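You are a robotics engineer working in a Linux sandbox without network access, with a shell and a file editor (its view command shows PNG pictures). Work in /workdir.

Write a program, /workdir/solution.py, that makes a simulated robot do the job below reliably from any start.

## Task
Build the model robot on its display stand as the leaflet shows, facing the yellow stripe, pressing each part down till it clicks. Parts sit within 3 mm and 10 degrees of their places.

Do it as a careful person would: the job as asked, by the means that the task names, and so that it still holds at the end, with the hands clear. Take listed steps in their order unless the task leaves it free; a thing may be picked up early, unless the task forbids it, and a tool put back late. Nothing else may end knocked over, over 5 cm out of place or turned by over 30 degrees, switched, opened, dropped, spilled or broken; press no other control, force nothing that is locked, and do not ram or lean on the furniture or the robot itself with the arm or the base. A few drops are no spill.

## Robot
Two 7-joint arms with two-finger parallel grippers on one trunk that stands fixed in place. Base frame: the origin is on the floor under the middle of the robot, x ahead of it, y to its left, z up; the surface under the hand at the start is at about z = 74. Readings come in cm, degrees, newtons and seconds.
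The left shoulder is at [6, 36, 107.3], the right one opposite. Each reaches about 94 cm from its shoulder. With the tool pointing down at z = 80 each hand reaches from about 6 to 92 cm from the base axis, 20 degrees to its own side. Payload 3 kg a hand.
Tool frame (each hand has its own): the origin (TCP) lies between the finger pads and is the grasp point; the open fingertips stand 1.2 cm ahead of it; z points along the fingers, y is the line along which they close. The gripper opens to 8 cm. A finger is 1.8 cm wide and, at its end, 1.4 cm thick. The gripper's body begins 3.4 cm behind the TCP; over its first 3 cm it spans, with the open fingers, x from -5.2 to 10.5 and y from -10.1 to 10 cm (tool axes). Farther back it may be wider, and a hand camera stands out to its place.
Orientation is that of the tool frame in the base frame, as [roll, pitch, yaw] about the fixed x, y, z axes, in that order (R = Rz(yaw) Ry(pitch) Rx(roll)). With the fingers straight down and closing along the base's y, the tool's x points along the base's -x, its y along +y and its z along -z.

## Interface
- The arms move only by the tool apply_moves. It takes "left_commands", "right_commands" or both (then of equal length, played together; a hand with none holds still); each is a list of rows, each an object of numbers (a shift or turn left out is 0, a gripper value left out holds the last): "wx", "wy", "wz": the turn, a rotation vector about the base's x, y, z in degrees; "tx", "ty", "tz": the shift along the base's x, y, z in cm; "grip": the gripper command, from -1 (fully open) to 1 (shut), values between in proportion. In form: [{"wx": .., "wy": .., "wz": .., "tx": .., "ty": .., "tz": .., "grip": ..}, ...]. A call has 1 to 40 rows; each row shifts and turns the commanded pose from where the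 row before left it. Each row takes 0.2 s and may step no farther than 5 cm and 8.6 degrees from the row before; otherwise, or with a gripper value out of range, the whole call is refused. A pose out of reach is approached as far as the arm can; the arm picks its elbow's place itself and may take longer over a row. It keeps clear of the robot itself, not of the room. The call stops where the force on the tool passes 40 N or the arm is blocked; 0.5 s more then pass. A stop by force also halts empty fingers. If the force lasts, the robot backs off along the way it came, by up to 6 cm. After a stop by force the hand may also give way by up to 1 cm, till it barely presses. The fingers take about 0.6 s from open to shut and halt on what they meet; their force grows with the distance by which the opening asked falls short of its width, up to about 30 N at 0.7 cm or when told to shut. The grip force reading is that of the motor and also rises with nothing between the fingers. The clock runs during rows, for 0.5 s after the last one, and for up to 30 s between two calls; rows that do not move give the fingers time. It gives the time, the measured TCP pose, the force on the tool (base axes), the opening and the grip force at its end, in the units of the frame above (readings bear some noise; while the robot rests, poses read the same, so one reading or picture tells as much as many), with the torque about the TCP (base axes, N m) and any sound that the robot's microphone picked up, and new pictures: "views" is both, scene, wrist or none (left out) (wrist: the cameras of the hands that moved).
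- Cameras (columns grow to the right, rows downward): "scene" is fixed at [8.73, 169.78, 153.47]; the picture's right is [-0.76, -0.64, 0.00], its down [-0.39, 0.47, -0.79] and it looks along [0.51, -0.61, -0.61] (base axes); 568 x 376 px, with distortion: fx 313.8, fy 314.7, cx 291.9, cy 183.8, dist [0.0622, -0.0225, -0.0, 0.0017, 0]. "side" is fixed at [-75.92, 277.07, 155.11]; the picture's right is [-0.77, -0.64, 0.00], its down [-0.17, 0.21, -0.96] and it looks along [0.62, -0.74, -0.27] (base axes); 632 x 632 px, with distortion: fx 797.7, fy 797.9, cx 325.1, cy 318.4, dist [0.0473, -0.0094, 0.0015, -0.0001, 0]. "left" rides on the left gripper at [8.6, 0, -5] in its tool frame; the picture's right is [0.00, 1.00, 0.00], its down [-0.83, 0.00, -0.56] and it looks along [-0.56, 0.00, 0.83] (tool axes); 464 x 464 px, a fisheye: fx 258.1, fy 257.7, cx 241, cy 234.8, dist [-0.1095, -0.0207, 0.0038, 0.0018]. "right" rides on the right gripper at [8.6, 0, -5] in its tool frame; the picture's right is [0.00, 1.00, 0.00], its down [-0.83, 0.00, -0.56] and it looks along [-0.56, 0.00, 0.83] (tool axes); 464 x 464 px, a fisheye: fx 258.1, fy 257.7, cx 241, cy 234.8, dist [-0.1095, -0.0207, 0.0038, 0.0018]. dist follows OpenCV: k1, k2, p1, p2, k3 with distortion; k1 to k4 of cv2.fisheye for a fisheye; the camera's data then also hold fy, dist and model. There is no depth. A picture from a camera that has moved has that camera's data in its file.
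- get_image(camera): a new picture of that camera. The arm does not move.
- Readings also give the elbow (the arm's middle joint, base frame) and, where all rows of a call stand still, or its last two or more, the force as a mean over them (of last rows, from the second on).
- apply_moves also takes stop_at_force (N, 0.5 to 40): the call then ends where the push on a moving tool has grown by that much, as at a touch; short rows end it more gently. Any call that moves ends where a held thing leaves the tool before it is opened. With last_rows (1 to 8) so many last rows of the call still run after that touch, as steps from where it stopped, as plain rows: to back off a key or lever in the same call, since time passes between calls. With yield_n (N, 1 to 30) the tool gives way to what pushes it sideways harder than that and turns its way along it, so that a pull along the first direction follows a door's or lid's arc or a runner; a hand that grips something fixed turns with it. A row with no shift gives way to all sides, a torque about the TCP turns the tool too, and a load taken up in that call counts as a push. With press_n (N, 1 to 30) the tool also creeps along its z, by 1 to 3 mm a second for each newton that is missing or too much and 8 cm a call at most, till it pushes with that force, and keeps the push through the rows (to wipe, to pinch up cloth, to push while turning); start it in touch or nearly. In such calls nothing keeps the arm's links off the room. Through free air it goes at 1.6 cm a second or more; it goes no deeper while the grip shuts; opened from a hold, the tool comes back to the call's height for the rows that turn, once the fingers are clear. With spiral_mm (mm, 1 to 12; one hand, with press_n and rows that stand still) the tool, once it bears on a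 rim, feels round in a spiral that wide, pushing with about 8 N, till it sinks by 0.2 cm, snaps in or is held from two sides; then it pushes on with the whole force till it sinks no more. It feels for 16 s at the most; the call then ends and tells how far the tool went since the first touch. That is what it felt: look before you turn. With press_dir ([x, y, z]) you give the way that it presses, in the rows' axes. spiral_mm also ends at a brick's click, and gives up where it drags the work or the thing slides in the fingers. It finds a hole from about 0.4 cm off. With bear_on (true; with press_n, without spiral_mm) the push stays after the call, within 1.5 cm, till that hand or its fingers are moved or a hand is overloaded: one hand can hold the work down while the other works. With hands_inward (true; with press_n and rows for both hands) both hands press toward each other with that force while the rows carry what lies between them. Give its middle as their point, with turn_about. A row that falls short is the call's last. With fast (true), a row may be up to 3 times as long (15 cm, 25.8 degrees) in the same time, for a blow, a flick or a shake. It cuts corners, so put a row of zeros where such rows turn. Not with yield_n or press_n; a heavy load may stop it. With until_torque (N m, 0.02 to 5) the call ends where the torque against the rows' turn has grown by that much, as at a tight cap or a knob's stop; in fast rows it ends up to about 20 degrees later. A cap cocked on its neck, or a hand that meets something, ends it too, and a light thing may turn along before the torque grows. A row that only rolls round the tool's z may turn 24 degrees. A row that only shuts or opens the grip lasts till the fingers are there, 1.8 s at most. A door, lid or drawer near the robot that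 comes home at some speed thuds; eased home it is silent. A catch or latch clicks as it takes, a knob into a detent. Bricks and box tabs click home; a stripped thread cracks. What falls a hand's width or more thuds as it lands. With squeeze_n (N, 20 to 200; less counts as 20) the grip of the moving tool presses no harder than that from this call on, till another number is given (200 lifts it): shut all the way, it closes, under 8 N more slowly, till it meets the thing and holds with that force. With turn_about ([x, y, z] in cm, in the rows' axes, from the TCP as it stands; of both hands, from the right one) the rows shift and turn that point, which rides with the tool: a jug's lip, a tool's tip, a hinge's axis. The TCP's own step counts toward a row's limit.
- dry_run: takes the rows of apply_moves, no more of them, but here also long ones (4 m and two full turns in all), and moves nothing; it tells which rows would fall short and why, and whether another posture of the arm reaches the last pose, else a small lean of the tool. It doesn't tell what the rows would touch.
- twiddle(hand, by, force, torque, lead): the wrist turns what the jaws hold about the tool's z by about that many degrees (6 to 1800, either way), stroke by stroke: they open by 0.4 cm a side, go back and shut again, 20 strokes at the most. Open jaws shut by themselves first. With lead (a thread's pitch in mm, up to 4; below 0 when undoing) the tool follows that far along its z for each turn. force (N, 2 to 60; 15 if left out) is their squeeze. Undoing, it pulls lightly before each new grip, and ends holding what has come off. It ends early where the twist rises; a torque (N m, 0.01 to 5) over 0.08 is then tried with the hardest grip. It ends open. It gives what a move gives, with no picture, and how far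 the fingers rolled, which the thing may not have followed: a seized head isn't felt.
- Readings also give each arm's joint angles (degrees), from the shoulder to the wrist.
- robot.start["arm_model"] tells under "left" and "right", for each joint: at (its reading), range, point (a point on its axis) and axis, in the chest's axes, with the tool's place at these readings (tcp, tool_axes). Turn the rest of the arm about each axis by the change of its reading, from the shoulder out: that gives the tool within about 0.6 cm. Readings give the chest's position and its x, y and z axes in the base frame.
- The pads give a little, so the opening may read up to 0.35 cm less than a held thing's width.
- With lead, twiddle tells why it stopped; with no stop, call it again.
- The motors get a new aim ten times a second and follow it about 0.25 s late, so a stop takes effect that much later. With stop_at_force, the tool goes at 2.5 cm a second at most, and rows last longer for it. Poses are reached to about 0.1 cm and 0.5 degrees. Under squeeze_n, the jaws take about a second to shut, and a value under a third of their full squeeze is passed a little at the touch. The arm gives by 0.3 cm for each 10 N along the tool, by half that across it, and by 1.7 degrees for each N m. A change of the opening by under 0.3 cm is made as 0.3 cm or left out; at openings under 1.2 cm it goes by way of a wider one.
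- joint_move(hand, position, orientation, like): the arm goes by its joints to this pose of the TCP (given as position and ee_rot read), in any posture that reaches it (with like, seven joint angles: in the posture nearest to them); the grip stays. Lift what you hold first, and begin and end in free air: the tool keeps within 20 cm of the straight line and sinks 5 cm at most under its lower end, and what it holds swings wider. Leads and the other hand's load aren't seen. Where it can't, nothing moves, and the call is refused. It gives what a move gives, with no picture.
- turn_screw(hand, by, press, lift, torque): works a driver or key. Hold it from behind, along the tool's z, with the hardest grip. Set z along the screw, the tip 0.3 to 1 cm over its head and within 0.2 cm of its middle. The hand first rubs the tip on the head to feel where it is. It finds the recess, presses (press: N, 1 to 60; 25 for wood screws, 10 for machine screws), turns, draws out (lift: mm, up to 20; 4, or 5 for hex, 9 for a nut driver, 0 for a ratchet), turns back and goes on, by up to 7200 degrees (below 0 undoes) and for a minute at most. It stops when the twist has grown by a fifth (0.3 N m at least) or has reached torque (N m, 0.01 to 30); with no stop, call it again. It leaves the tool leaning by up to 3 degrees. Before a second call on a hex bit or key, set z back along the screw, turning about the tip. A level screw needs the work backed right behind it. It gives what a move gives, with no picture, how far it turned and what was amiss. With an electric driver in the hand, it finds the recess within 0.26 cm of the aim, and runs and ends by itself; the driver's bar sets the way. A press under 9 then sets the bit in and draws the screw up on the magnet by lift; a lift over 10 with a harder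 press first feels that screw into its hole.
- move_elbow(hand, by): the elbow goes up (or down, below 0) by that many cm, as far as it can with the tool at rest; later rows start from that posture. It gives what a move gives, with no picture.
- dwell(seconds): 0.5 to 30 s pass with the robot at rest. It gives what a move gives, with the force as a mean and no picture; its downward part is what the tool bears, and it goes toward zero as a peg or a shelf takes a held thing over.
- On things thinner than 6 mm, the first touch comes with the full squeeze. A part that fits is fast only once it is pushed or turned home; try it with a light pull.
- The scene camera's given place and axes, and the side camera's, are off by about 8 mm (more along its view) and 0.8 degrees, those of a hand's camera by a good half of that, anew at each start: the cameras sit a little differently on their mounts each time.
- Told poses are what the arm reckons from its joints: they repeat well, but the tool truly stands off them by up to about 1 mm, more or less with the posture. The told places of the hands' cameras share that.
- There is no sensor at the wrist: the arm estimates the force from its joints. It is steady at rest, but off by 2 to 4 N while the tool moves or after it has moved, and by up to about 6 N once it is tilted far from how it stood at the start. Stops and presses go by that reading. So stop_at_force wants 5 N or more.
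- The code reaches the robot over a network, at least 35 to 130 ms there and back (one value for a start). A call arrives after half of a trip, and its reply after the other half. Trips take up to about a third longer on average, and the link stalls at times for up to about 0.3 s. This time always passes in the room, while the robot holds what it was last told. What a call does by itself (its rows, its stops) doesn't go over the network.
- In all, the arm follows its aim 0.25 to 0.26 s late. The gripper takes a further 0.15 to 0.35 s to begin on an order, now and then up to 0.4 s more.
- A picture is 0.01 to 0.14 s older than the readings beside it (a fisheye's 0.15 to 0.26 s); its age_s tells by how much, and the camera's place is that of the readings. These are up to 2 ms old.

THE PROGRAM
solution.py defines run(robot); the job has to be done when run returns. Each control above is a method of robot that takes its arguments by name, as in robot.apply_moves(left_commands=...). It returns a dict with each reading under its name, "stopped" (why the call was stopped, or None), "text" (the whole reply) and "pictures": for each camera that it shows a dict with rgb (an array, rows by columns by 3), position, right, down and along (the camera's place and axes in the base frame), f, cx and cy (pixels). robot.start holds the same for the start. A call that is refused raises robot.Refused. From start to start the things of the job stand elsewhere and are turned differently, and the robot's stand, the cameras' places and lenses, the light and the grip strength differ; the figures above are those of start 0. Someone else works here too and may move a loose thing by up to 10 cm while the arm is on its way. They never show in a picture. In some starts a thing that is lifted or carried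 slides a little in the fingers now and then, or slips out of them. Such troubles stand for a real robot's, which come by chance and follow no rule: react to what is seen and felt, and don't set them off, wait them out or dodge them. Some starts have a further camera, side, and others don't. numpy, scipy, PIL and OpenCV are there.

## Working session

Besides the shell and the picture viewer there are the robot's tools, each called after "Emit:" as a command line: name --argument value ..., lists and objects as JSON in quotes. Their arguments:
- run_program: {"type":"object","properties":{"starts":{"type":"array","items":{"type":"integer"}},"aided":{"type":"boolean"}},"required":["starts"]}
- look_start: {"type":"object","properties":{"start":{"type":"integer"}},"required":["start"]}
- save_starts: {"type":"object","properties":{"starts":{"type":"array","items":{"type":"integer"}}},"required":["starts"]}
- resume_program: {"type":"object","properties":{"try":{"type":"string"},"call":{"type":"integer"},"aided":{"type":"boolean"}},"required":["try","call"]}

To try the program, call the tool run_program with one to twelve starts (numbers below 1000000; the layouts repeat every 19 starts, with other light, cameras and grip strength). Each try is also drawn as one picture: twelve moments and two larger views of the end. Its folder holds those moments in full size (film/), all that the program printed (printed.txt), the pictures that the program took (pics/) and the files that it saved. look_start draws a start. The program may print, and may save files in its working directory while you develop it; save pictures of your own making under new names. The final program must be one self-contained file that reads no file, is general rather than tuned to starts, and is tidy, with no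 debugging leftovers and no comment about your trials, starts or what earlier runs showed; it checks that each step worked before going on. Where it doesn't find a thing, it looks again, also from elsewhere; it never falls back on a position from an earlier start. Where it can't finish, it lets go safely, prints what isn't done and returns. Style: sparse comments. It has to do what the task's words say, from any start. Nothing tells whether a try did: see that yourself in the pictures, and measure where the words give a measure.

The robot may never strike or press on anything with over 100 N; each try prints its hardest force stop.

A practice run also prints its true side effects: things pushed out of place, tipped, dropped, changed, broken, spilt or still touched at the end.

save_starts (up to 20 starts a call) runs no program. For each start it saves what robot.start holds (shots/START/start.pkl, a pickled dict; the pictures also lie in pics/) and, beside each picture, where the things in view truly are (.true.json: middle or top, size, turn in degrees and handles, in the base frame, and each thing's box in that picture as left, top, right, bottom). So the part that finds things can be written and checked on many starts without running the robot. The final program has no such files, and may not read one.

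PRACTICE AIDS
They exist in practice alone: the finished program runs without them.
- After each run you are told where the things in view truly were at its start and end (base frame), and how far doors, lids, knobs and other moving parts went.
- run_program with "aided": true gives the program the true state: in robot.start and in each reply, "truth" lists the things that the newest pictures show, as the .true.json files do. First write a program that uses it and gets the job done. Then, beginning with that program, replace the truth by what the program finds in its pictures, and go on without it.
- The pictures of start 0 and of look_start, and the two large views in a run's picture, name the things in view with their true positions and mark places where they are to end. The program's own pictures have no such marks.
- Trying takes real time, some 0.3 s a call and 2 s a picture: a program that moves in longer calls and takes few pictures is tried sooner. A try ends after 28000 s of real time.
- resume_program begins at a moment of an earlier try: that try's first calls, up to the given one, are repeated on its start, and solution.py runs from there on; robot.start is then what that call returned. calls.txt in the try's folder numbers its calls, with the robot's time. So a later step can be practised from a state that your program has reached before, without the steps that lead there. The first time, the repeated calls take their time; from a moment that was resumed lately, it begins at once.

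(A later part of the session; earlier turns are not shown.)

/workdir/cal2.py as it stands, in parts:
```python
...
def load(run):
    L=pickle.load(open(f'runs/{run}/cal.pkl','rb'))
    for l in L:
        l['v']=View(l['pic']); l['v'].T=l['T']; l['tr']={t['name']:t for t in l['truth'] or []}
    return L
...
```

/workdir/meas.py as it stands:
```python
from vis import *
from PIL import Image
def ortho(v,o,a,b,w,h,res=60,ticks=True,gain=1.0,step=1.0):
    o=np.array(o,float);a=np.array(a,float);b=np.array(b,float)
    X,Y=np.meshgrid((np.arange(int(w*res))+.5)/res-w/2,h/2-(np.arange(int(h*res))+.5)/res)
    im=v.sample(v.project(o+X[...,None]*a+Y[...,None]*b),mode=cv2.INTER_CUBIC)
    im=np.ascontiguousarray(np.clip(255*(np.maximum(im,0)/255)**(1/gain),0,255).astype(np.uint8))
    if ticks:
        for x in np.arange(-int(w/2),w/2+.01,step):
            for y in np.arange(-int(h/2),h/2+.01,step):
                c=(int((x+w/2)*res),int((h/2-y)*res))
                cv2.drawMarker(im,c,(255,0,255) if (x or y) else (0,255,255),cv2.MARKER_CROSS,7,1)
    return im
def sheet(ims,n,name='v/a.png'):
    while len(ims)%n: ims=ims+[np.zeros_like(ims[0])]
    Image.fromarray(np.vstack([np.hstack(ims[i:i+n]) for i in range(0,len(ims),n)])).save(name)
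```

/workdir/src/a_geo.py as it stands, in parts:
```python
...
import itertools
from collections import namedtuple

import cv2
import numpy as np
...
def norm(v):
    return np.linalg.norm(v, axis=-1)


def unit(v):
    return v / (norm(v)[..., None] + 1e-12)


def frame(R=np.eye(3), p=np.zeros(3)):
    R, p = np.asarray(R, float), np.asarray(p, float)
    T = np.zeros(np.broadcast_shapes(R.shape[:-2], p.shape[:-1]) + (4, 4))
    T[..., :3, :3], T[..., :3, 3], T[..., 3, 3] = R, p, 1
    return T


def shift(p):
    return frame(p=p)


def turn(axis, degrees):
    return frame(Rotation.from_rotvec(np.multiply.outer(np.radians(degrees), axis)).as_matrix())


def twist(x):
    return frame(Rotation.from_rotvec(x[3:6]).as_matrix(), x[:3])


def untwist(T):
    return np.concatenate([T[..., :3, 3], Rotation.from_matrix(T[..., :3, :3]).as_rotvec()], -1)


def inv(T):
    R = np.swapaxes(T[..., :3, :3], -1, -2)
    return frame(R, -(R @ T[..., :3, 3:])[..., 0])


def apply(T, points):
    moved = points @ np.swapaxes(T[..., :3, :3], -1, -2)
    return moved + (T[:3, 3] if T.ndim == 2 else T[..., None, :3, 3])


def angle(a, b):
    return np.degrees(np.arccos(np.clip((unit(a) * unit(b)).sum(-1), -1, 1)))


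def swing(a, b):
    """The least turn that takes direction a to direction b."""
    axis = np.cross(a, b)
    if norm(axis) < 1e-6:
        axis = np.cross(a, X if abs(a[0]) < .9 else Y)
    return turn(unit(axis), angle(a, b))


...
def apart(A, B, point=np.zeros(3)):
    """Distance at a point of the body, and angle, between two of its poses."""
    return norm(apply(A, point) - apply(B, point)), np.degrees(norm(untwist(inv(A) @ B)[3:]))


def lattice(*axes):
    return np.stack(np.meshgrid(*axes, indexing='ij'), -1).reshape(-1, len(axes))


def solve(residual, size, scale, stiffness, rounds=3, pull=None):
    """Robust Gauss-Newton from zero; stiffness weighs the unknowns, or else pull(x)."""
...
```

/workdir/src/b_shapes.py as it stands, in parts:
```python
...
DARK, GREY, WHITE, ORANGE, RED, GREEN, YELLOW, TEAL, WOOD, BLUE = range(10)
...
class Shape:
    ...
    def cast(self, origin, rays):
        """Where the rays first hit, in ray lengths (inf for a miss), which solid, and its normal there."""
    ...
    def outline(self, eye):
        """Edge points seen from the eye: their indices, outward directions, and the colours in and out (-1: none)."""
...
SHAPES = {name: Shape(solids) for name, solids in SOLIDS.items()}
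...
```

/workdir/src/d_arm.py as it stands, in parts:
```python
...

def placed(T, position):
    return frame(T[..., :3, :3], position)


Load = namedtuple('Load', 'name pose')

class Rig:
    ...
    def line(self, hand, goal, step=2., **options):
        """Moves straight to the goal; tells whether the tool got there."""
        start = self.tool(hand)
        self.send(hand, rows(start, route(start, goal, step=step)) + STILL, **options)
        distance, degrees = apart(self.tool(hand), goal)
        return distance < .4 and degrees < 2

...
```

View /workdir/v/a.png

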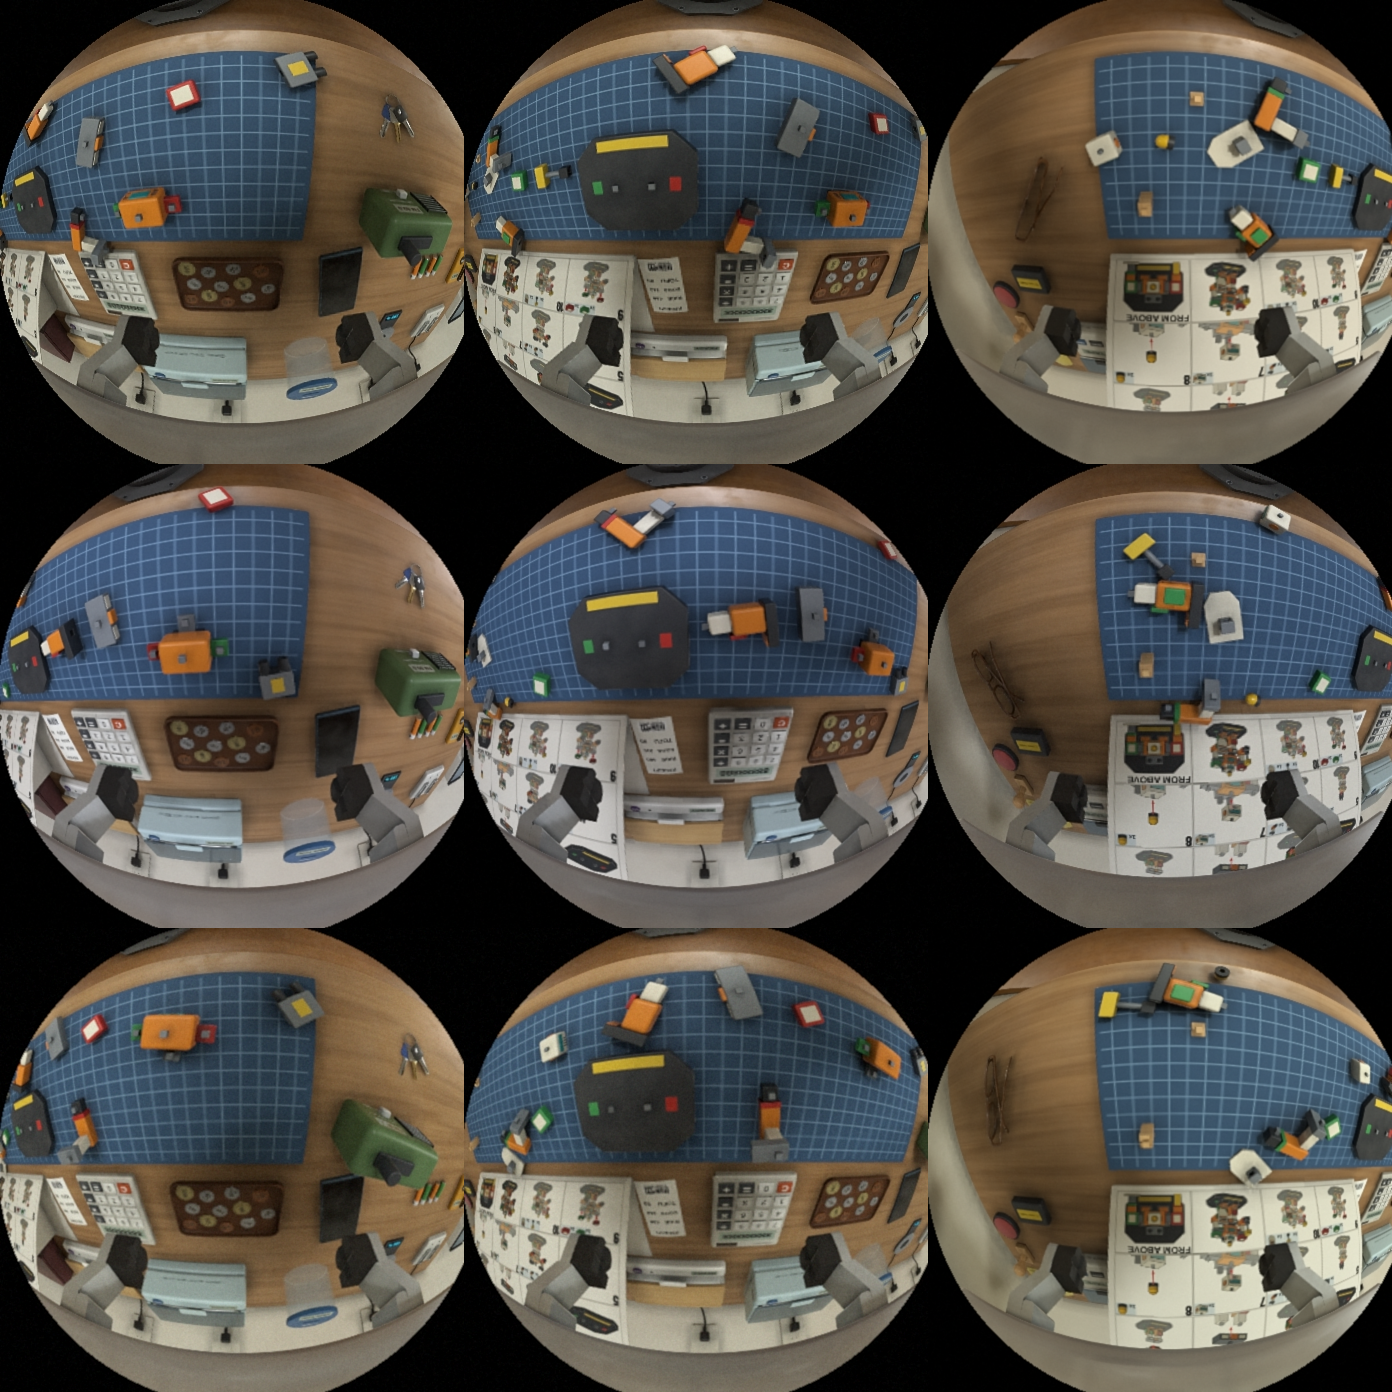

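```bash
cd /workdir && cat > src/c_vision.py <<'E'
from b_shapes import *


# ---------------------------------------------------------------- pictures

# Colour class, then mean and spread of log(R / G), log(B / G) and log(G), each relative to the mat.
PALETTE = np.array([
    (DARK, .45, -.25, -.55, .1, .1, .35), (GREY, .42, -.25, .1, .08, .08, .3), (WHITE, .5, -.4, .75, .08, .1, .25),
    (ORANGE, 1., -1.1, .2, .15, .25, .35), (RED, 1.7, -.3, -.6, .3, .15, .35), (GREEN, -.25, -.9, .2, .2, .15, .35),
    (YELLOW, .65, -1.4, .55, .1, .25, .3), (TEAL, -.4, -.3, .4, .25, .1, .3), (WOOD, .8, -.7, .1, .1, .15, .4),
    (BLUE, 0, 0, 0, .1, .07, .3), (BLUE, .2, -.1, .4, .1, .07, .25)])


def camera_pose(picture):
    u, _, v = np.linalg.svd(np.array([picture[k] for k in ('right', 'down', 'along')], float).T)
    return frame(u @ v, picture['position'])


def bluish(rgb):
    r, g, b = np.moveaxis(rgb, -1, 0)
    return (b > 1.3 * r) & (b > 1.08 * g) & (g > 1.1 * r) & (b > 25)


class View:
    """A hand camera's picture. odds holds, for each pixel, the share of each colour class."""

    def __init__(self, picture, fix, screens=()):
        self.told = camera_pose(picture)
        self.pose = self.told @ fix
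        self.focal, self.centre = np.array([picture['f'], picture['fy']]), np.array([picture['cx'], picture['cy']])
        self.bend = np.r_[np.array(picture['dist'], float)[::-1], 1]
        self.rgb = picture['rgb'].astype(np.float32)
        self.screens = list(screens)
        mat = self.rgb[bluish(self.rgb)]
        tone = np.log(cv2.GaussianBlur(self.rgb, (0, 0), .6) + 8)
        tone -= np.log((np.median(mat, 0) if len(mat) > 3000 else (55, 85, 120)) + np.float32(8))
        self.tone = np.stack([tone[..., 0] - tone[..., 1], tone[..., 2] - tone[..., 1], tone[..., 1]], -1)
        self.odds = np.zeros((BLUE + 1,) + self.rgb.shape[:2], np.float32)
        for colour, *numbers in PALETTE:
            mean, spread = np.float32(numbers).reshape(2, 3)
            self.odds[int(colour)] += (1 + (((self.tone - mean) / spread) ** 2).sum(-1) / 8) ** -5.5 / spread.prod()
        self.odds /= self.odds.sum(0) + .02

    @property
    def eye(self):
        return self.pose[:3, 3]

    def project(self, points, pose=None):
        pose = self.pose if pose is None else pose
        local = (points - pose[:3, 3]) @ pose[:3, :3]
        radial = norm(local[..., :2]) + 1e-9
        theta = np.arctan2(radial, local[..., 2])
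        bent = theta * np.polyval(self.bend, np.minimum(theta ** 2, 2))
        return local[..., :2] * (bent / radial)[..., None] * self.focal + self.centre

    def inside(self, pixels):
        limit = np.array(self.rgb.shape[1::-1]) - 6
        return (norm(pixels - self.centre) < .9 * self.focal[0]) & ((pixels > 5) & (pixels < limit)).all(-1)

    def sample(self, image, pixels, mode=cv2.INTER_LINEAR):
        flat = pixels.reshape(-1, 2).astype(np.float32)
        padded = np.vstack([flat, np.zeros((512 - len(flat) % 512, 2), np.float32)]).reshape(-1, 512, 2)
        values = cv2.remap(image, padded, None, mode).reshape((-1,) + image.shape[2:])
        return values[:len(flat)].reshape(pixels.shape[:-1] + image.shape[2:])

    def share(self, colours, pixels):
        """The odds of each pixel's own colour class."""
        height, width = self.rgb.shape[:2]
        stacked = np.clip(pixels, 0, (width - 1, height - 1)) + colours[..., None] * (0, height)
        return self.sample(self.odds.reshape(-1, width), stacked)

    def clear(self, points, bodies=()):
        """Which points are in the picture with no hand or given body, as (shape, pose), in front of them."""
        free = self.inside(self.project(points))
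        for shape, T in [(s, self.pose @ local) for s, local in self.screens] + list(bodies):
            local = inv(T)
            eye = apply(local, self.eye)
            free[free] = shape.cast(eye, apply(local, points[free]) - eye)[0] > .995
        return free


# ---------------------------------------------------------------- the mat's grid

def grid_samples():
    along_x = lattice(np.arange(-11, 12, 2), np.arange(-42, 43, 2), [0.])
    along_y = lattice(np.arange(-10, 11, 2), np.arange(-43, 44, 2), [0.])
    along = np.vstack([np.tile(X, (len(along_x), 1)), np.tile(Y, (len(along_y), 1))])
    points = np.vstack([along_x, along_y])
    return np.vstack([points - .4 * along, points + .4 * along]), np.vstack([along, along])


GRID, GRID_ALONG = grid_samples()


def grid_marks(view, mat, reach):
    """Points of the mat's lines, the pixels where the lines are seen near them, and the lines' normals."""
    points, along = apply(mat, GRID), GRID_ALONG @ mat[:3, :3].T
    across, pixels = np.cross(along, Z), view.project(points)
    tangent = (view.project(points + .01 * along) - pixels) * 100
    normal = unit(tangent[:, ::-1] * (1, -1))
    scale = (normal * (view.project(points + .01 * across) - pixels)).sum(1) * 100
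    i = np.flatnonzero(view.inside(pixels) & (np.abs(scale) > 5) & (norm(tangent) > 4))
    steps, window, rank = np.arange(-reach - .3, reach + .301, .025), np.arange(25), np.arange(len(i))
    strip = (points[i, None, None] + across[i, None, None] * steps[:, None, None]
             + along[i, None, None] * np.array([[-.25], [0], [.25]]))
    colour = view.sample(view.rgb, view.project(strip)).mean(2)
    light = ndimage.gaussian_filter1d(colour[..., 1], 2, axis=1)
    ridge = light[:, 12:-12] - np.maximum(light[:, :-24], light[:, 24:])
    j = ridge.argmax(1)
    before, after, height = colour[rank, j], colour[rank, j + 24], ridge[rank, j]
    bump = light[rank[:, None], j[:, None] + window]
    bump = bump - bump[:, :1] - (bump[:, -1:] - bump[:, :1]) * window / 24
    bump = np.maximum(bump - .35 * bump.max(1, keepdims=True), 0)
    offset = steps[j] + .025 * (bump * window).sum(1) / (bump.sum(1) + 1e-6)
    good = (bluish(before) & bluish(after) & (height > .12 * before[:, 1] + 2)
            & (np.abs(before - after)[:, 1] < .6 * height) & (j > 0) & (j < ridge.shape[1] - 1))
    i = i[good]
    return GRID[i], view.project(points[i] + across[i] * offset[good, None]), normal[i]


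def misses(view, marks, T, pose=None):
    """Pixels by which the marked points of a body at T miss their lines."""
    return ((view.project(apply(T, marks[0]), pose) - marks[1]) * marks[2]).sum(1)


def pin(view, mat):
    """Corrects the camera's pose by the grid."""
    start, stiffness = view.pose, np.repeat([60, 1e5], 3)
    for reach in (.45, .25):
        marks = grid_marks(view, mat, reach)
        if len(marks[0]) > 30:
            view.pose = view.pose @ twist(solve(lambda x: misses(view, marks, mat, view.pose @ twist(x)), 6, .5,
                                                stiffness, pull=lambda x: untwist(inv(start) @ view.pose @ twist(x))))
E
cat > dv.py <<'E'
import sys,pickle,time,glob; sys.path.insert(0,'src')
from d_arm import *
from meas import sheet
np.set_printoptions(precision=2,suppress=True,linewidth=170)
NAME={'green trimmed leg':'green leg','red trimmed leg':'red leg','green trimmed arm':'green arm','red trimmed arm':'red arm','green shoulder guard':'green guard','red shoulder guard':'red guard','robot waist':'waist','robot chest':'chest','robot backpack':'backpack','robot head':'head','yellow beacon':'beacon','robot shield':'shield','robot mallet':'mallet','display stand':'stand'}
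RUNS=['011_start19','011_start21','010_start22','011_start23','011_start24','011_start25','011_start26','011_start27']
PAINT=np.uint8([(20,20,20),(128,128,128),(255,255,255),(255,140,0),(220,0,0),(0,180,0),(255,255,0),(0,220,220),(140,90,50),(40,70,160)])
def draw(v,items,size=10,px=400,gain=1.2,centre=None,lines=True):
    c=apply(items[0][1],items[0][0].middle) if centre is None else np.array(centre); o=v.eye; d=unit(c-o)
    u=np.cross(d,Z)
    if norm(u)<.3: u=-v.pose[:3,0]; u=u-d*(u@d)
    u=unit(u); w=np.cross(u,d)
    a,b=np.meshgrid((np.arange(px)+.5)/px-.5,.5-(np.arange(px)+.5)/px)
    im=v.sample(v.rgb,v.project(c+size*(a[...,None]*u+b[...,None]*w)),cv2.INTER_CUBIC)
    im=np.ascontiguousarray(np.clip(255*(np.maximum(im,0)/255)**(1/gain),0,255).astype(np.uint8))
    for sh,T in items if lines else ():
        i=sh.outline(apply(inv(T),o))[0]
        for k in i:
            P=apply(T,sh.points[k]+np.outer([-.25,.25],sh.along[k])*sh.length[k])
            Q=o+(P-o)*((c-o)@d/np.maximum((P-o)@d,.1))[:,None]-c
            q=np.c_[(Q@u/size+.5)*px,(.5-Q@w/size)*px]
            cv2.line(im,tuple(map(int,np.round(q[0]*16-8))),tuple(map(int,np.round(q[1]*16-8))),(255,0,255),1,cv2.LINE_AA,4)
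    return im
E
cat > d2.py <<'E'
from dv import *
ims=[]
for r,k in [('010_start22',0),('011_start19',5),('011_start24',5),('011_start25',1),('011_start27',3),('011_start23',2)]:
    L=pickle.load(open(f'runs/{r}/log.pkl','rb'))
    l=[l for l in L if l['tag']=='survey'][k]
    t=time.time(); v=View(l['pic'],np.eye(4)); print(time.time()-t,np.median(v.rgb[bluish(v.rgb)],0))
    ims+=[l['pic']['rgb'][:300],np.einsum('kij,kc->ijc',v.odds,PAINT).astype(np.uint8)[:300]]
sheet(ims,4)
E
python3 d2.py
```

```text
0.07111620903015137 [52. 72. 90.]
0.0666348934173584 [ 55.  78. 105.]
0.05237078666687012 [ 64.  89. 110.]
0.05315208435058594 [ 73.  94. 119.]
0.051698923110961914 [ 69.  93. 121.]
0.05698585510253906 [ 74. 100. 131.]
```

View /workdir/v/a.png

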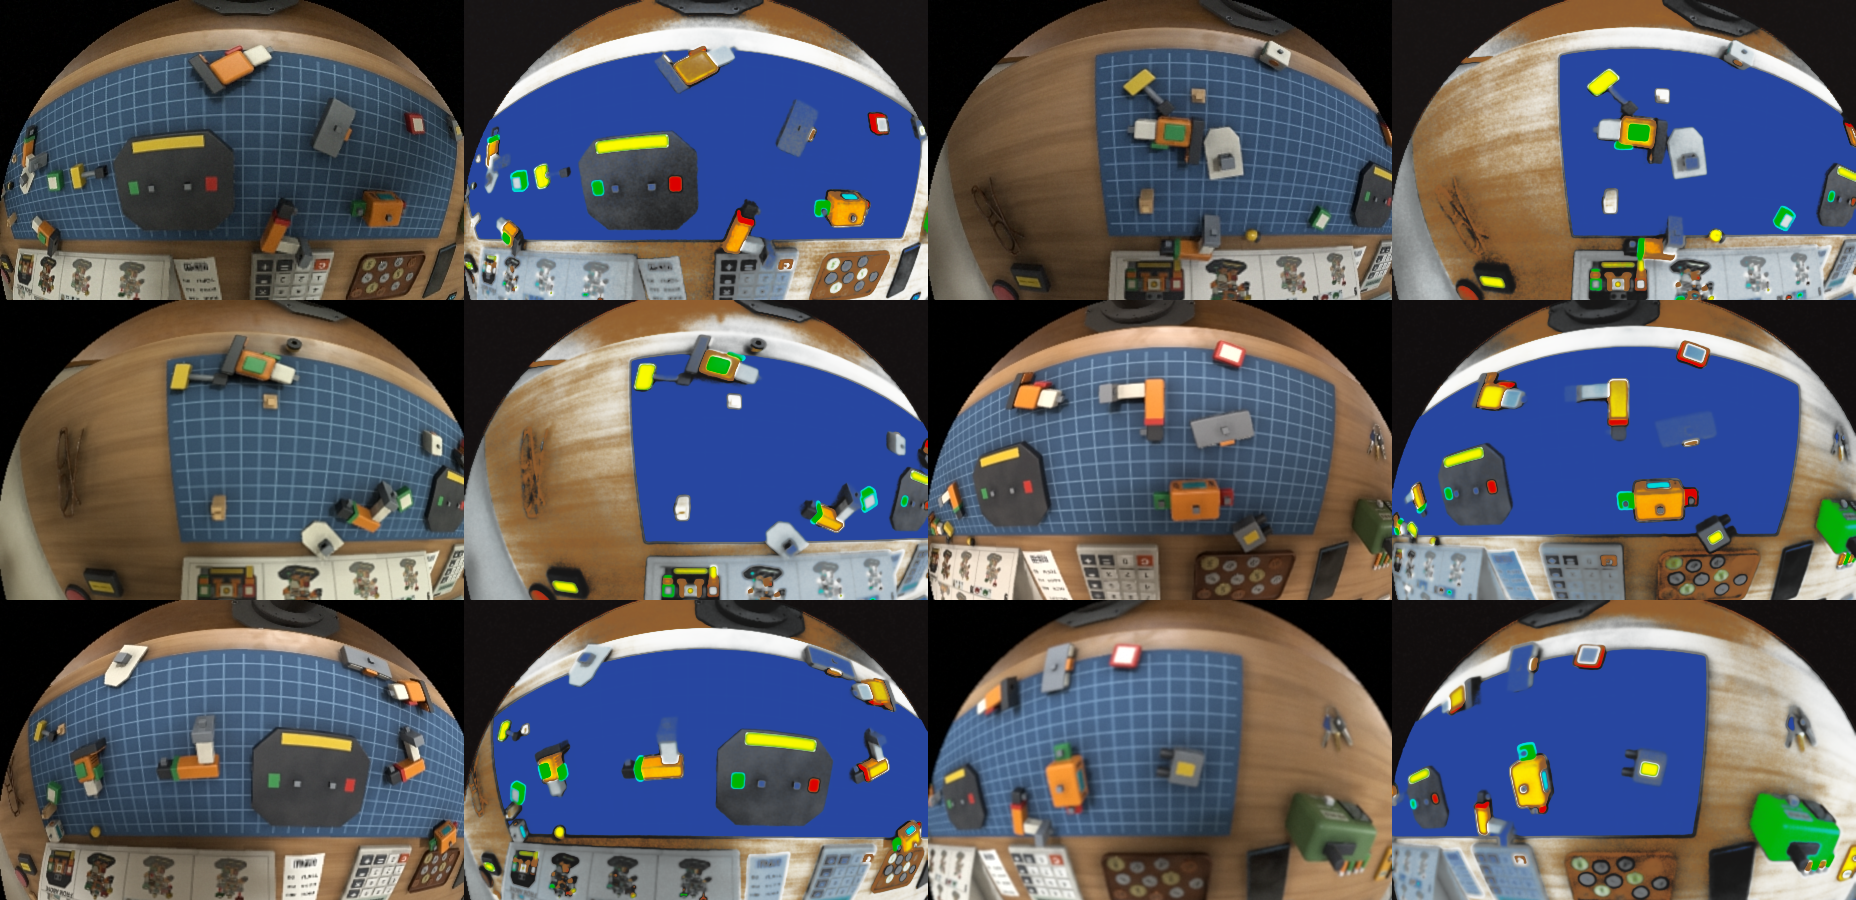

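```bash
cd /workdir && cat > d3.py <<'E'
from dv import *
import cal2
P=pickle.load(open('poses9.pkl','rb')); L=cal2.load('004_start9')
def rays(v,uv):
    a=(uv-v.centre)/v.focal; td=norm(a)+1e-9; th=np.linspace(0,1.4,400)
    th=np.interp(td,th*np.polyval(v.bend,th*th),th)
    return np.concatenate([a*(np.sin(th)/td)[...,None],np.cos(th)[...,None]],-1)@v.pose[:3,:3].T
def labels(v,items):
    uv=lattice(np.arange(464.),np.arange(464.))[:,::-1]; D=rays(v,uv); best=np.full(len(uv),np.inf); lab=np.full(len(uv),-1)
    for sh,T in items:
        c=apply(T,sh.middle)-v.eye; i=np.flatnonzero((D@c>0)&(norm(np.cross(D,c))<sh.radius)); I=inv(T)
        d,w,_=sh.cast(apply(I,v.eye),D[i]@I[:3,:3].T); ok=d<best[i]; best[i[ok]]=d[ok]; lab[i[ok]]=sh.colours[w[ok]]
    G=v.eye+D*((74.8-v.eye[2])/np.minimum(D[:,2],-1e-3))[:,None]
    return lab.reshape(464,464),G.reshape(464,464,3),uv.reshape(464,464,2)
if __name__=='__main__':
  data={k:[] for k in range(10)}
  for l in L:
    if l['tag'] not in P: continue
    v=View(l['pic'],np.eye(4)); v.pose=l['T']; T=P[l['tag']]; T=T if isinstance(T,np.ndarray) else T[1]
    lab,G,uv=labels(v,[(SHAPES[NAME[l['tag']]],T)])
    ok=v.inside(uv)&(uv[...,1]<300)
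    G=G-[63.5,0,0]
    lab[(lab<0)&(np.abs(G[...,0])<11)&(np.abs(G[...,1])<43)&bluish(v.rgb)]=BLUE
    lab[(lab<0)&(np.abs(G[...,0])<14)&(np.abs(G[...,0])>13)&(np.abs(G[...,1])<50)]=WOOD
    for k in range(10):
        m=cv2.erode((lab==k).astype(np.uint8),np.ones((5,5)))>0; t=v.tone[m&ok]
        data[k].append(t[np.random.permutation(len(t))[:500]])
  for k in data:
    t=np.vstack(data[k]); print(k,len(t),np.percentile(t,[5,25,50,75,95],axis=0).T.ravel())
E
python3 d3.py
```

```text
0 11619 [ 0.207  0.244  0.262  0.284  0.362 -0.31  -0.251 -0.227 -0.212 -0.161 -0.904 -0.572 -0.39  -0.09   0.592]
1 13482 [ 0.017  0.233  0.247  0.272  0.498 -0.321 -0.24  -0.22  -0.203 -0.021 -0.533 -0.254  0.018  0.274  0.522]
2 16270 [ 0.047  0.3    0.321  0.343  0.529 -0.566 -0.387 -0.353 -0.33  -0.055 -0.213  0.341  0.597  0.846  1.058]
3 10528 [ 0.467  0.658  0.765  0.791  0.824 -1.228 -1.128 -1.025 -0.795 -0.466 -0.321 -0.018  0.148  0.381  0.616]
4 4150 [ 0.257  0.851  1.195  1.287  1.363 -0.492 -0.375 -0.313 -0.27  -0.196 -1.017 -0.623 -0.268 -0.011  0.598]
5 6302 [-0.461 -0.379 -0.328 -0.269 -0.095 -0.796 -0.761 -0.727 -0.672 -0.603 -0.336 -0.056  0.174  0.349  0.606]
6 5473 [ 0.397  0.423  0.433  0.472  0.524 -1.472 -1.336 -1.27  -1.144 -0.918  0.134  0.345  0.567  0.634  0.755]
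7 106 [-0.657 -0.602 -0.465 -0.259  0.005 -0.377 -0.337 -0.315 -0.29  -0.265 -0.616 -0.572 -0.545 -0.521 -0.469]
8 25860 [ 0.373  0.459  0.503  0.527  0.55  -0.603 -0.573 -0.529 -0.455 -0.34  -0.538  0.18   0.366  0.578  0.828]
9 26000 [-0.037 -0.015  0.001  0.027  0.063 -0.07  -0.031 -0.003  0.013  0.039 -0.429 -0.137  0.017  0.198  0.498]
```

```bash
cd /workdir && python3 - <<'E'
s=open('src/c_vision.py').read()
i=s.index('PALETTE = '); j=s.index('def camera_pose')
s=s[:i]+'''PALETTE = np.array([
    (DARK, .26, -.23, -.5, .06, .06, .28), (GREY, .25, -.22, .05, .06, .06, .3), (WHITE, .32, -.34, .65, .06, .07, .3),
    (ORANGE, .76, -1., .15, .09, .2, .33), (RED, 1.15, -.31, -.3, .25, .1, .4), (GREEN, -.3, -.72, .15, .14, .12, .33),
    (YELLOW, .45, -1.25, .5, .07, .2, .28), (TEAL, -.45, -.32, .1, .2, .08, .4), (WOOD, .49, -.52, .35, .06, .09, .35),
    (BLUE, 0, 0, 0, .05, .05, .28), (BLUE, .03, -.06, .4, .05, .05, .25)])


'''+s[j:]
s=s.replace('''    def __init__(self, picture, fix, screens=()):
        self.told = camera_pose(picture)
        self.pose = self.told @ fix
''','''    def __init__(self, picture, screens=()):
        self.pose = self.told = camera_pose(picture)
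''')
s+='''

# ---------------------------------------------------------------- fitting shapes

def edge_marks(view, shape, T, reach, bodies=()):
    """Outline points of a shape, the pixels where edges of fitting colours lie near them, and weighted normals."""
    i, out, inner, outer = shape.outline(apply(inv(T), view.eye))
    points, out = apply(T, shape.points[i]), out @ T[:3, :3].T
    keep = (inner != outer) & view.clear(points + .12 * out, bodies) & view.clear(points - .12 * out, bodies)
    i, points, out, inner, outer = (a[keep] for a in (i, points, out, inner, outer))
    pixels = view.project(points)
    tangent = (view.project(points + .01 * shape.along[i] @ T[:3, :3].T) - pixels) * 100
    span, tangent = shape.length[i] * norm(tangent), unit(tangent)
    normal = tangent[:, ::-1] * (1, -1)
    normal *= np.sign((normal * (view.project(points + .01 * out) - pixels)).sum(1))[:, None]
    steps, rank = np.arange(-reach - 3, reach + 3.01, .5), np.arange(len(i))
    strip = pixels[:, None] + normal[:, None] * steps[:, None]
    colour = view.sample(view.rgb, strip[:, :, None] + tangent[:, None, None] * [[-1], [0], [1]], cv2.INTER_CUBIC).mean(2)
    slope = 2 * norm(ndimage.gaussian_filter1d(colour, 1.2, axis=1, order=1))
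    own = view.share(inner[:, None], strip) - (outer >= 0)[:, None] * view.share(outer[:, None], strip)
    drop = np.clip(ndimage.correlate1d(own, np.r_[[.25] * 4, [0] * 5, [-.25] * 4], axis=1), 0, 1)
    peak = (slope >= np.roll(slope, 1, 1)) & (slope >= np.roll(slope, -1, 1))
    merit = peak * slope / (slope + 8) * (drop + .12)
    j = (merit * np.exp(-.4 * (steps / reach) ** 2))[:, 6:-6].argmax(1) + 6
    a, b, c = (slope[rank, j + k] for k in (-1, 0, 1))
    offset = steps[j] + .5 * np.clip(.5 * (a - c) / np.minimum(a - 2 * b + c, -1e-6), -1, 1)
    weight = merit[rank, j] * span / 3
    return shape.points[i], pixels + normal * offset[:, None], normal * np.sqrt(weight)[:, None], span / 3


def fit(views, shape, T, reaches=(7, 5, 3, 2, 1.5), bodies=(), slack=(1, 1, 1, 20, 20, 20), axes=np.eye(4), anchor=None):
    """Fits a shape's pose to pictures. slack is how far (cm, degrees) it may be off its anchor, in the given axes."""
    anchor = T if anchor is None else anchor
    pivot = placed(axes, apply(anchor, shape.middle))
    stiffness, back = (np.array(slack) * np.repeat([1, np.pi / 180], 3)) ** -2., inv(pivot)
    for reach in reaches:
        marks = [edge_marks(view, shape, T, reach, bodies) for view in views]

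        def moved(x):
            return pivot @ twist(x) @ back @ T

        def residual(x):
            pose = moved(x)
            return np.concatenate([misses(view, m, pose) for view, m in zip(views, marks)])

        T = moved(solve(residual, 6, reach / 5, stiffness, 2, lambda x: untwist(back @ moved(x) @ inv(anchor) @ pivot)))
    return T


def likeness(views, shape, T, bodies=()):
    """How well the colours inside a shape's outline and the edges along it agree with it, and the area judged."""
    colour = area = edges = length = 1e-6
    for view in views:
        eye = apply(inv(T), view.eye)
        ticks = np.linspace(-1.05, 1.05, 44) * shape.radius
        spots = apply(placed(swing(Z, eye - shape.middle), shape.middle), lattice(ticks, ticks, [0.]))
        depth, which, _ = shape.cast(eye, spots - eye)
        hit = np.isfinite(depth)
        points, colours = apply(T, eye + (spots - eye)[hit] * depth[hit, None]), shape.colours[which[hit]]
        free = view.clear(points, bodies)
        cell = (ticks[1] - ticks[0]) ** 2 / len(views)
        colour += np.log((view.share(colours[free], view.project(points[free])) + .03) / .2).sum() * cell
        area += free.sum() * cell
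        marks = edge_marks(view, shape, T, 1.5, bodies)
        weight = norm(marks[2]) ** 2
        edges += (weight * np.exp(-misses(view, marks, T) ** 2 / (weight + 1e-9))).sum()
        length += marks[3].sum()
    return Likeness(colour / area, edges / length, area)


class Likeness(namedtuple('Likeness', 'colour edges area')):
    @property
    def quality(self):
        return self.colour / 3 + self.edges

    @property
    def score(self):
        return (self.quality - .2) * np.sqrt(self.area)


# ---------------------------------------------------------------- finding things on the desk

CELL, LEVEL, BARE = .3, .4, BLUE + 1


class Sweep:
    """Evidence for each colour at each place and height over a stretch of the desk, from several pictures."""

    def __init__(self, views, low, high, ground, bodies=(), cell=CELL):
        self.ground, self.cell = ground, cell
        xs, ys = (np.arange(a - 10, b + 10, cell) for a, b in zip(low, high))
        self.places = lattice(xs, ys, [0.])
        self.places[:, 2] = ground(self.places)
        self.stride = len(ys)
        self.volume = np.zeros((BARE + 1, 20, len(self.places)), np.float32)
        count = np.full(self.volume.shape[1:], .05, np.float32)
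        for view in views:
            i = np.flatnonzero(angle(view.eye - self.places, Z) < 58)
            i = i[view.clear(self.places[i] + Z, bodies)]
            weight = np.float32(unit(view.eye - self.places[i])[:, 2] ** 4)
            points = self.places[i] + np.arange(20)[:, None, None] * LEVEL * Z
            pixels = view.project(points)
            for colour in range(WOOD):
                evidence = np.log((view.sample(view.odds[colour], pixels) + .03) / .2)
                self.volume[colour][:, i] += weight * evidence
            count[:, i] += weight
            bare = view.sample(view.odds[WOOD] + view.odds[BLUE], pixels[0])
            self.volume[BARE, 0, i] = np.maximum(self.volume[BARE, 0, i], bare)
        self.volume[:WOOD] /= count
        self.volume[BARE] = self.volume[BARE] - 1
        self.within = ((self.places[:, :2] >= low) & (self.places[:, :2] <= high)).all(1)

    def guesses(self, name, count):
        """The likeliest distinct poses of a part at rest."""
        shape, found = SHAPES[name], []
        flat, size = self.volume.ravel(), len(self.places)
        signs = self.volume[np.unique(shape.colours), 2:8].max((0, 1)).reshape(-1, self.stride) > .6
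        cells = np.flatnonzero(self.within & ndimage.maximum_filter(signs, int(shape.radius / 2 / self.cell) * 2 + 1).ravel())
        for rest, (points, colours, weights) in templates(name) if len(cells) else ():
            for yaw in np.arange(0, 360, 15):
                spot = np.rint(apply(turn(Z, yaw), points) / (self.cell, self.cell, LEVEL)).astype(int)
                index = (colours * 20 + np.minimum(spot[:, 2], 19)) * size + spot[:, 0] * self.stride + spot[:, 1]
                rough = flat[index[::5] + cells[:, None]] @ weights[::5]
                best = cells[np.argsort(-rough)[:300]]
                scores = flat[index + best[:, None]] @ weights
                for _ in range(2):
                    k = scores.argmax()
                    found.append((scores[k], shift(self.places[best[k]]) @ turn(Z, yaw) @ rest))
                    scores[norm(self.places[best] - self.places[best[k]]) < 3] = -np.inf
        chosen = []
        for score, T in sorted(found, key=lambda f: -f[0]):
            if score < 0 or len(chosen) == count:
                break
            if not any(alike(name, T, U, 1.5, 40) for U in chosen):
                chosen.append(T)
        return chosen


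def alike(name, A, B, distance, degrees):
    """Whether two poses of a part are near the same, its symmetry aside."""
    turned = np.degrees(norm(untwist(inv(A) @ B @ symmetries(name))[:, 3:])).min()
    return turned < degrees and apart(A, B, SHAPES[name].middle)[0] < distance


@lru_cache(None)
def templates(name):
    """For each way a part can rest: its top's points with their colours, and a ring of bare desk round it."""
    found = []
    for rest in rests(name):
        shape = SHAPES[name]
        step = shape.radius / 11
        ticks = np.arange(-14, 15) * step
        above = lattice(ticks, ticks, [20.])
        depth, which, _ = shape.cast(apply(inv(rest), above), np.tile(-rest[2, :3], (len(above), 1)))
        top = np.isfinite(depth)
        ring = np.abs(ndimage.distance_transform_edt(~top.reshape(29, 29)).ravel() - 2) < .5
        above[:, 2] = np.where(top, 20 - depth, 0)
        keep = top | ring
        found.append((rest, (above[keep], np.where(top, shape.colours[which], BARE)[keep],
                             np.full(keep.sum(), step ** 2, np.float32))))
    return found
'''
s=s.replace('''def placed(T''','''def XX(''')
open('src/c_vision.py','w').write(s)

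s=open('src/d_arm.py').read()
s=s.replace('''def placed(T, position):
    return frame(T[..., :3, :3], position)

''','').replace('\n\n\n\n','\n\n\n')
open('src/d_arm.py','w').write(s)
s=open('src/a_geo.py').read()
s=s.replace('''def turn(axis''','''def placed(T, position):
    return frame(T[..., :3, :3], position)


def turn(axis''').replace('from collections import namedtuple\n','from collections import namedtuple\nfrom functools import lru_cache\n')
open('src/a_geo.py','w').write(s)
s=open('src/b_shapes.py').read()
s+='''

def symmetries(name):
    period = {'beacon': 15, 'mallet': 180, 'green guard': 180, 'red guard': 180}.get(name, 360)
    return turn(Z, np.arange(0, 360, period))


@lru_cache(None)
def rests(name):
    """The poses in which a part can lie on the plane z = 0, with its middle over the origin."""
    shape = SHAPES[name]
    volumes = [ConvexHull(solid.corners).volume for solid in shape.solids]
    centre = np.average([solid.corners.mean(0) for solid in shape.solids], 0, volumes)
    hull = ConvexHull(shape.corners)
    found = []
    for face in hull.equations[np.argsort(-(hull.equations @ np.r_[centre, 1]))]:
        foot = centre - (face @ np.r_[centre, 1]) * face[:3]
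        touching = shape.corners[shape.corners @ face[:3] + face[3] > -.01]
        T = swing(face[:3], -Z)
        edges = ConvexHull(apply(T, touching)[:, :2]).equations
        steady = -(edges @ np.r_[apply(T, foot)[:2], 1]).max()
        twins = symmetries(name)[:, :3, :3] @ -face[:3]
        if steady > .1 and all(angle(twins, U[2, :3]).min() > 12 for U in found):
            found.append(shift([*-apply(T, shape.middle)[:2], -face[3]]) @ T)
    return found if name != 'stand' else [shift(1.4 * Z)]
'''
open('src/b_shapes.py','w').write(s)
E
cat > d4.py <<'E'
from dv import *
for n in SHAPES: print(n,[np.round(T[2,:3],2).tolist() for T in rests(n)])
E
python3 d4.py
```

```text
stand [[0.0, 0.0, 1.0]]
green leg [[1.0, 0.0, -0.06], [-1.0, 0.0, 0.0], [0.0, -1.0, -0.09], [0.0, 0.96, -0.28], [0.0, 0.0, 1.0]]
red leg [[-1.0, 0.0, -0.06], [1.0, 0.0, 0.0], [0.0, -1.0, -0.09], [0.0, 0.96, -0.28], [0.0, 0.0, 1.0]]
waist [[0.0, 0.0, 1.0], [0.0, 0.47, -0.88], [0.0, -0.54, -0.84], [-0.0, 0.0, -1.0], [0.0, -1.0, 0.0], [0.0, 1.0, 0.0], [-1.0, 0.0, 0.0], [1.0, 0.0, 0.0]]
chest [[0.0, 1.0, 0.0], [0.0, 0.0, 1.0], [0.0, -0.76, -0.65], [0.0, -0.52, -0.85], [0.0, 0.52, -0.85], [0.35, 0.0, -0.93], [-0.35, 0.0, -0.93], [-0.0, 0.0, -1.0]]
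backpack [[0.0, 1.0, 0.0], [0.0, -1.0, 0.0], [0.0, 0.0, 1.0], [1.0, 0.0, 0.0], [-1.0, 0.0, 0.0], [-0.0, 0.0, -1.0]]
green arm [[-1.0, -0.01, -0.0], [0.93, -0.02, 0.38], [0.0, -0.01, 1.0], [0.0, -1.0, -0.05], [0.0, 0.65, -0.76]]
red arm [[1.0, -0.01, -0.0], [-0.93, -0.02, 0.38], [0.0, -0.01, 1.0], [0.0, -1.0, -0.05], [0.0, 0.65, -0.76]]
head [[0.0, 0.0, 1.0], [0.0, -1.0, 0.0], [0.0, 1.0, 0.0], [1.0, 0.0, 0.0], [-1.0, 0.0, 0.0], [0.0, 0.54, -0.84], [0.0, -0.54, -0.84], [-0.52, 0.0, -0.85], [0.52, 0.0, -0.85], [-0.0, 0.0, -1.0]]
beacon [[-0.98, 0.2, 0.0], [0.0, 0.0, 1.0], [-0.0, 0.0, -1.0]]
green guard [[0.0, 0.0, 1.0], [-0.0, 0.0, -1.0], [-1.0, 0.0, 0.0], [0.0, -1.0, 0.0]]
red guard [[0.0, 0.0, 1.0], [-0.0, 0.0, -1.0], [-1.0, 0.0, 0.0], [0.0, 1.0, 0.0]]
shield [[0.0, 1.0, 0.0], [0.0, -0.85, 0.53], [-0.82, -0.57, 0.0], [0.82, -0.57, 0.0], [0.58, -0.72, 0.38], [-0.58, -0.72, 0.38], [0.0, -0.65, -0.76]]
mallet [[1.0, 0.0, 0.02], [0.0, -0.98, 0.2], [-0.0, 0.0, -1.0], [0.0, 0.0, 1.0]]
```

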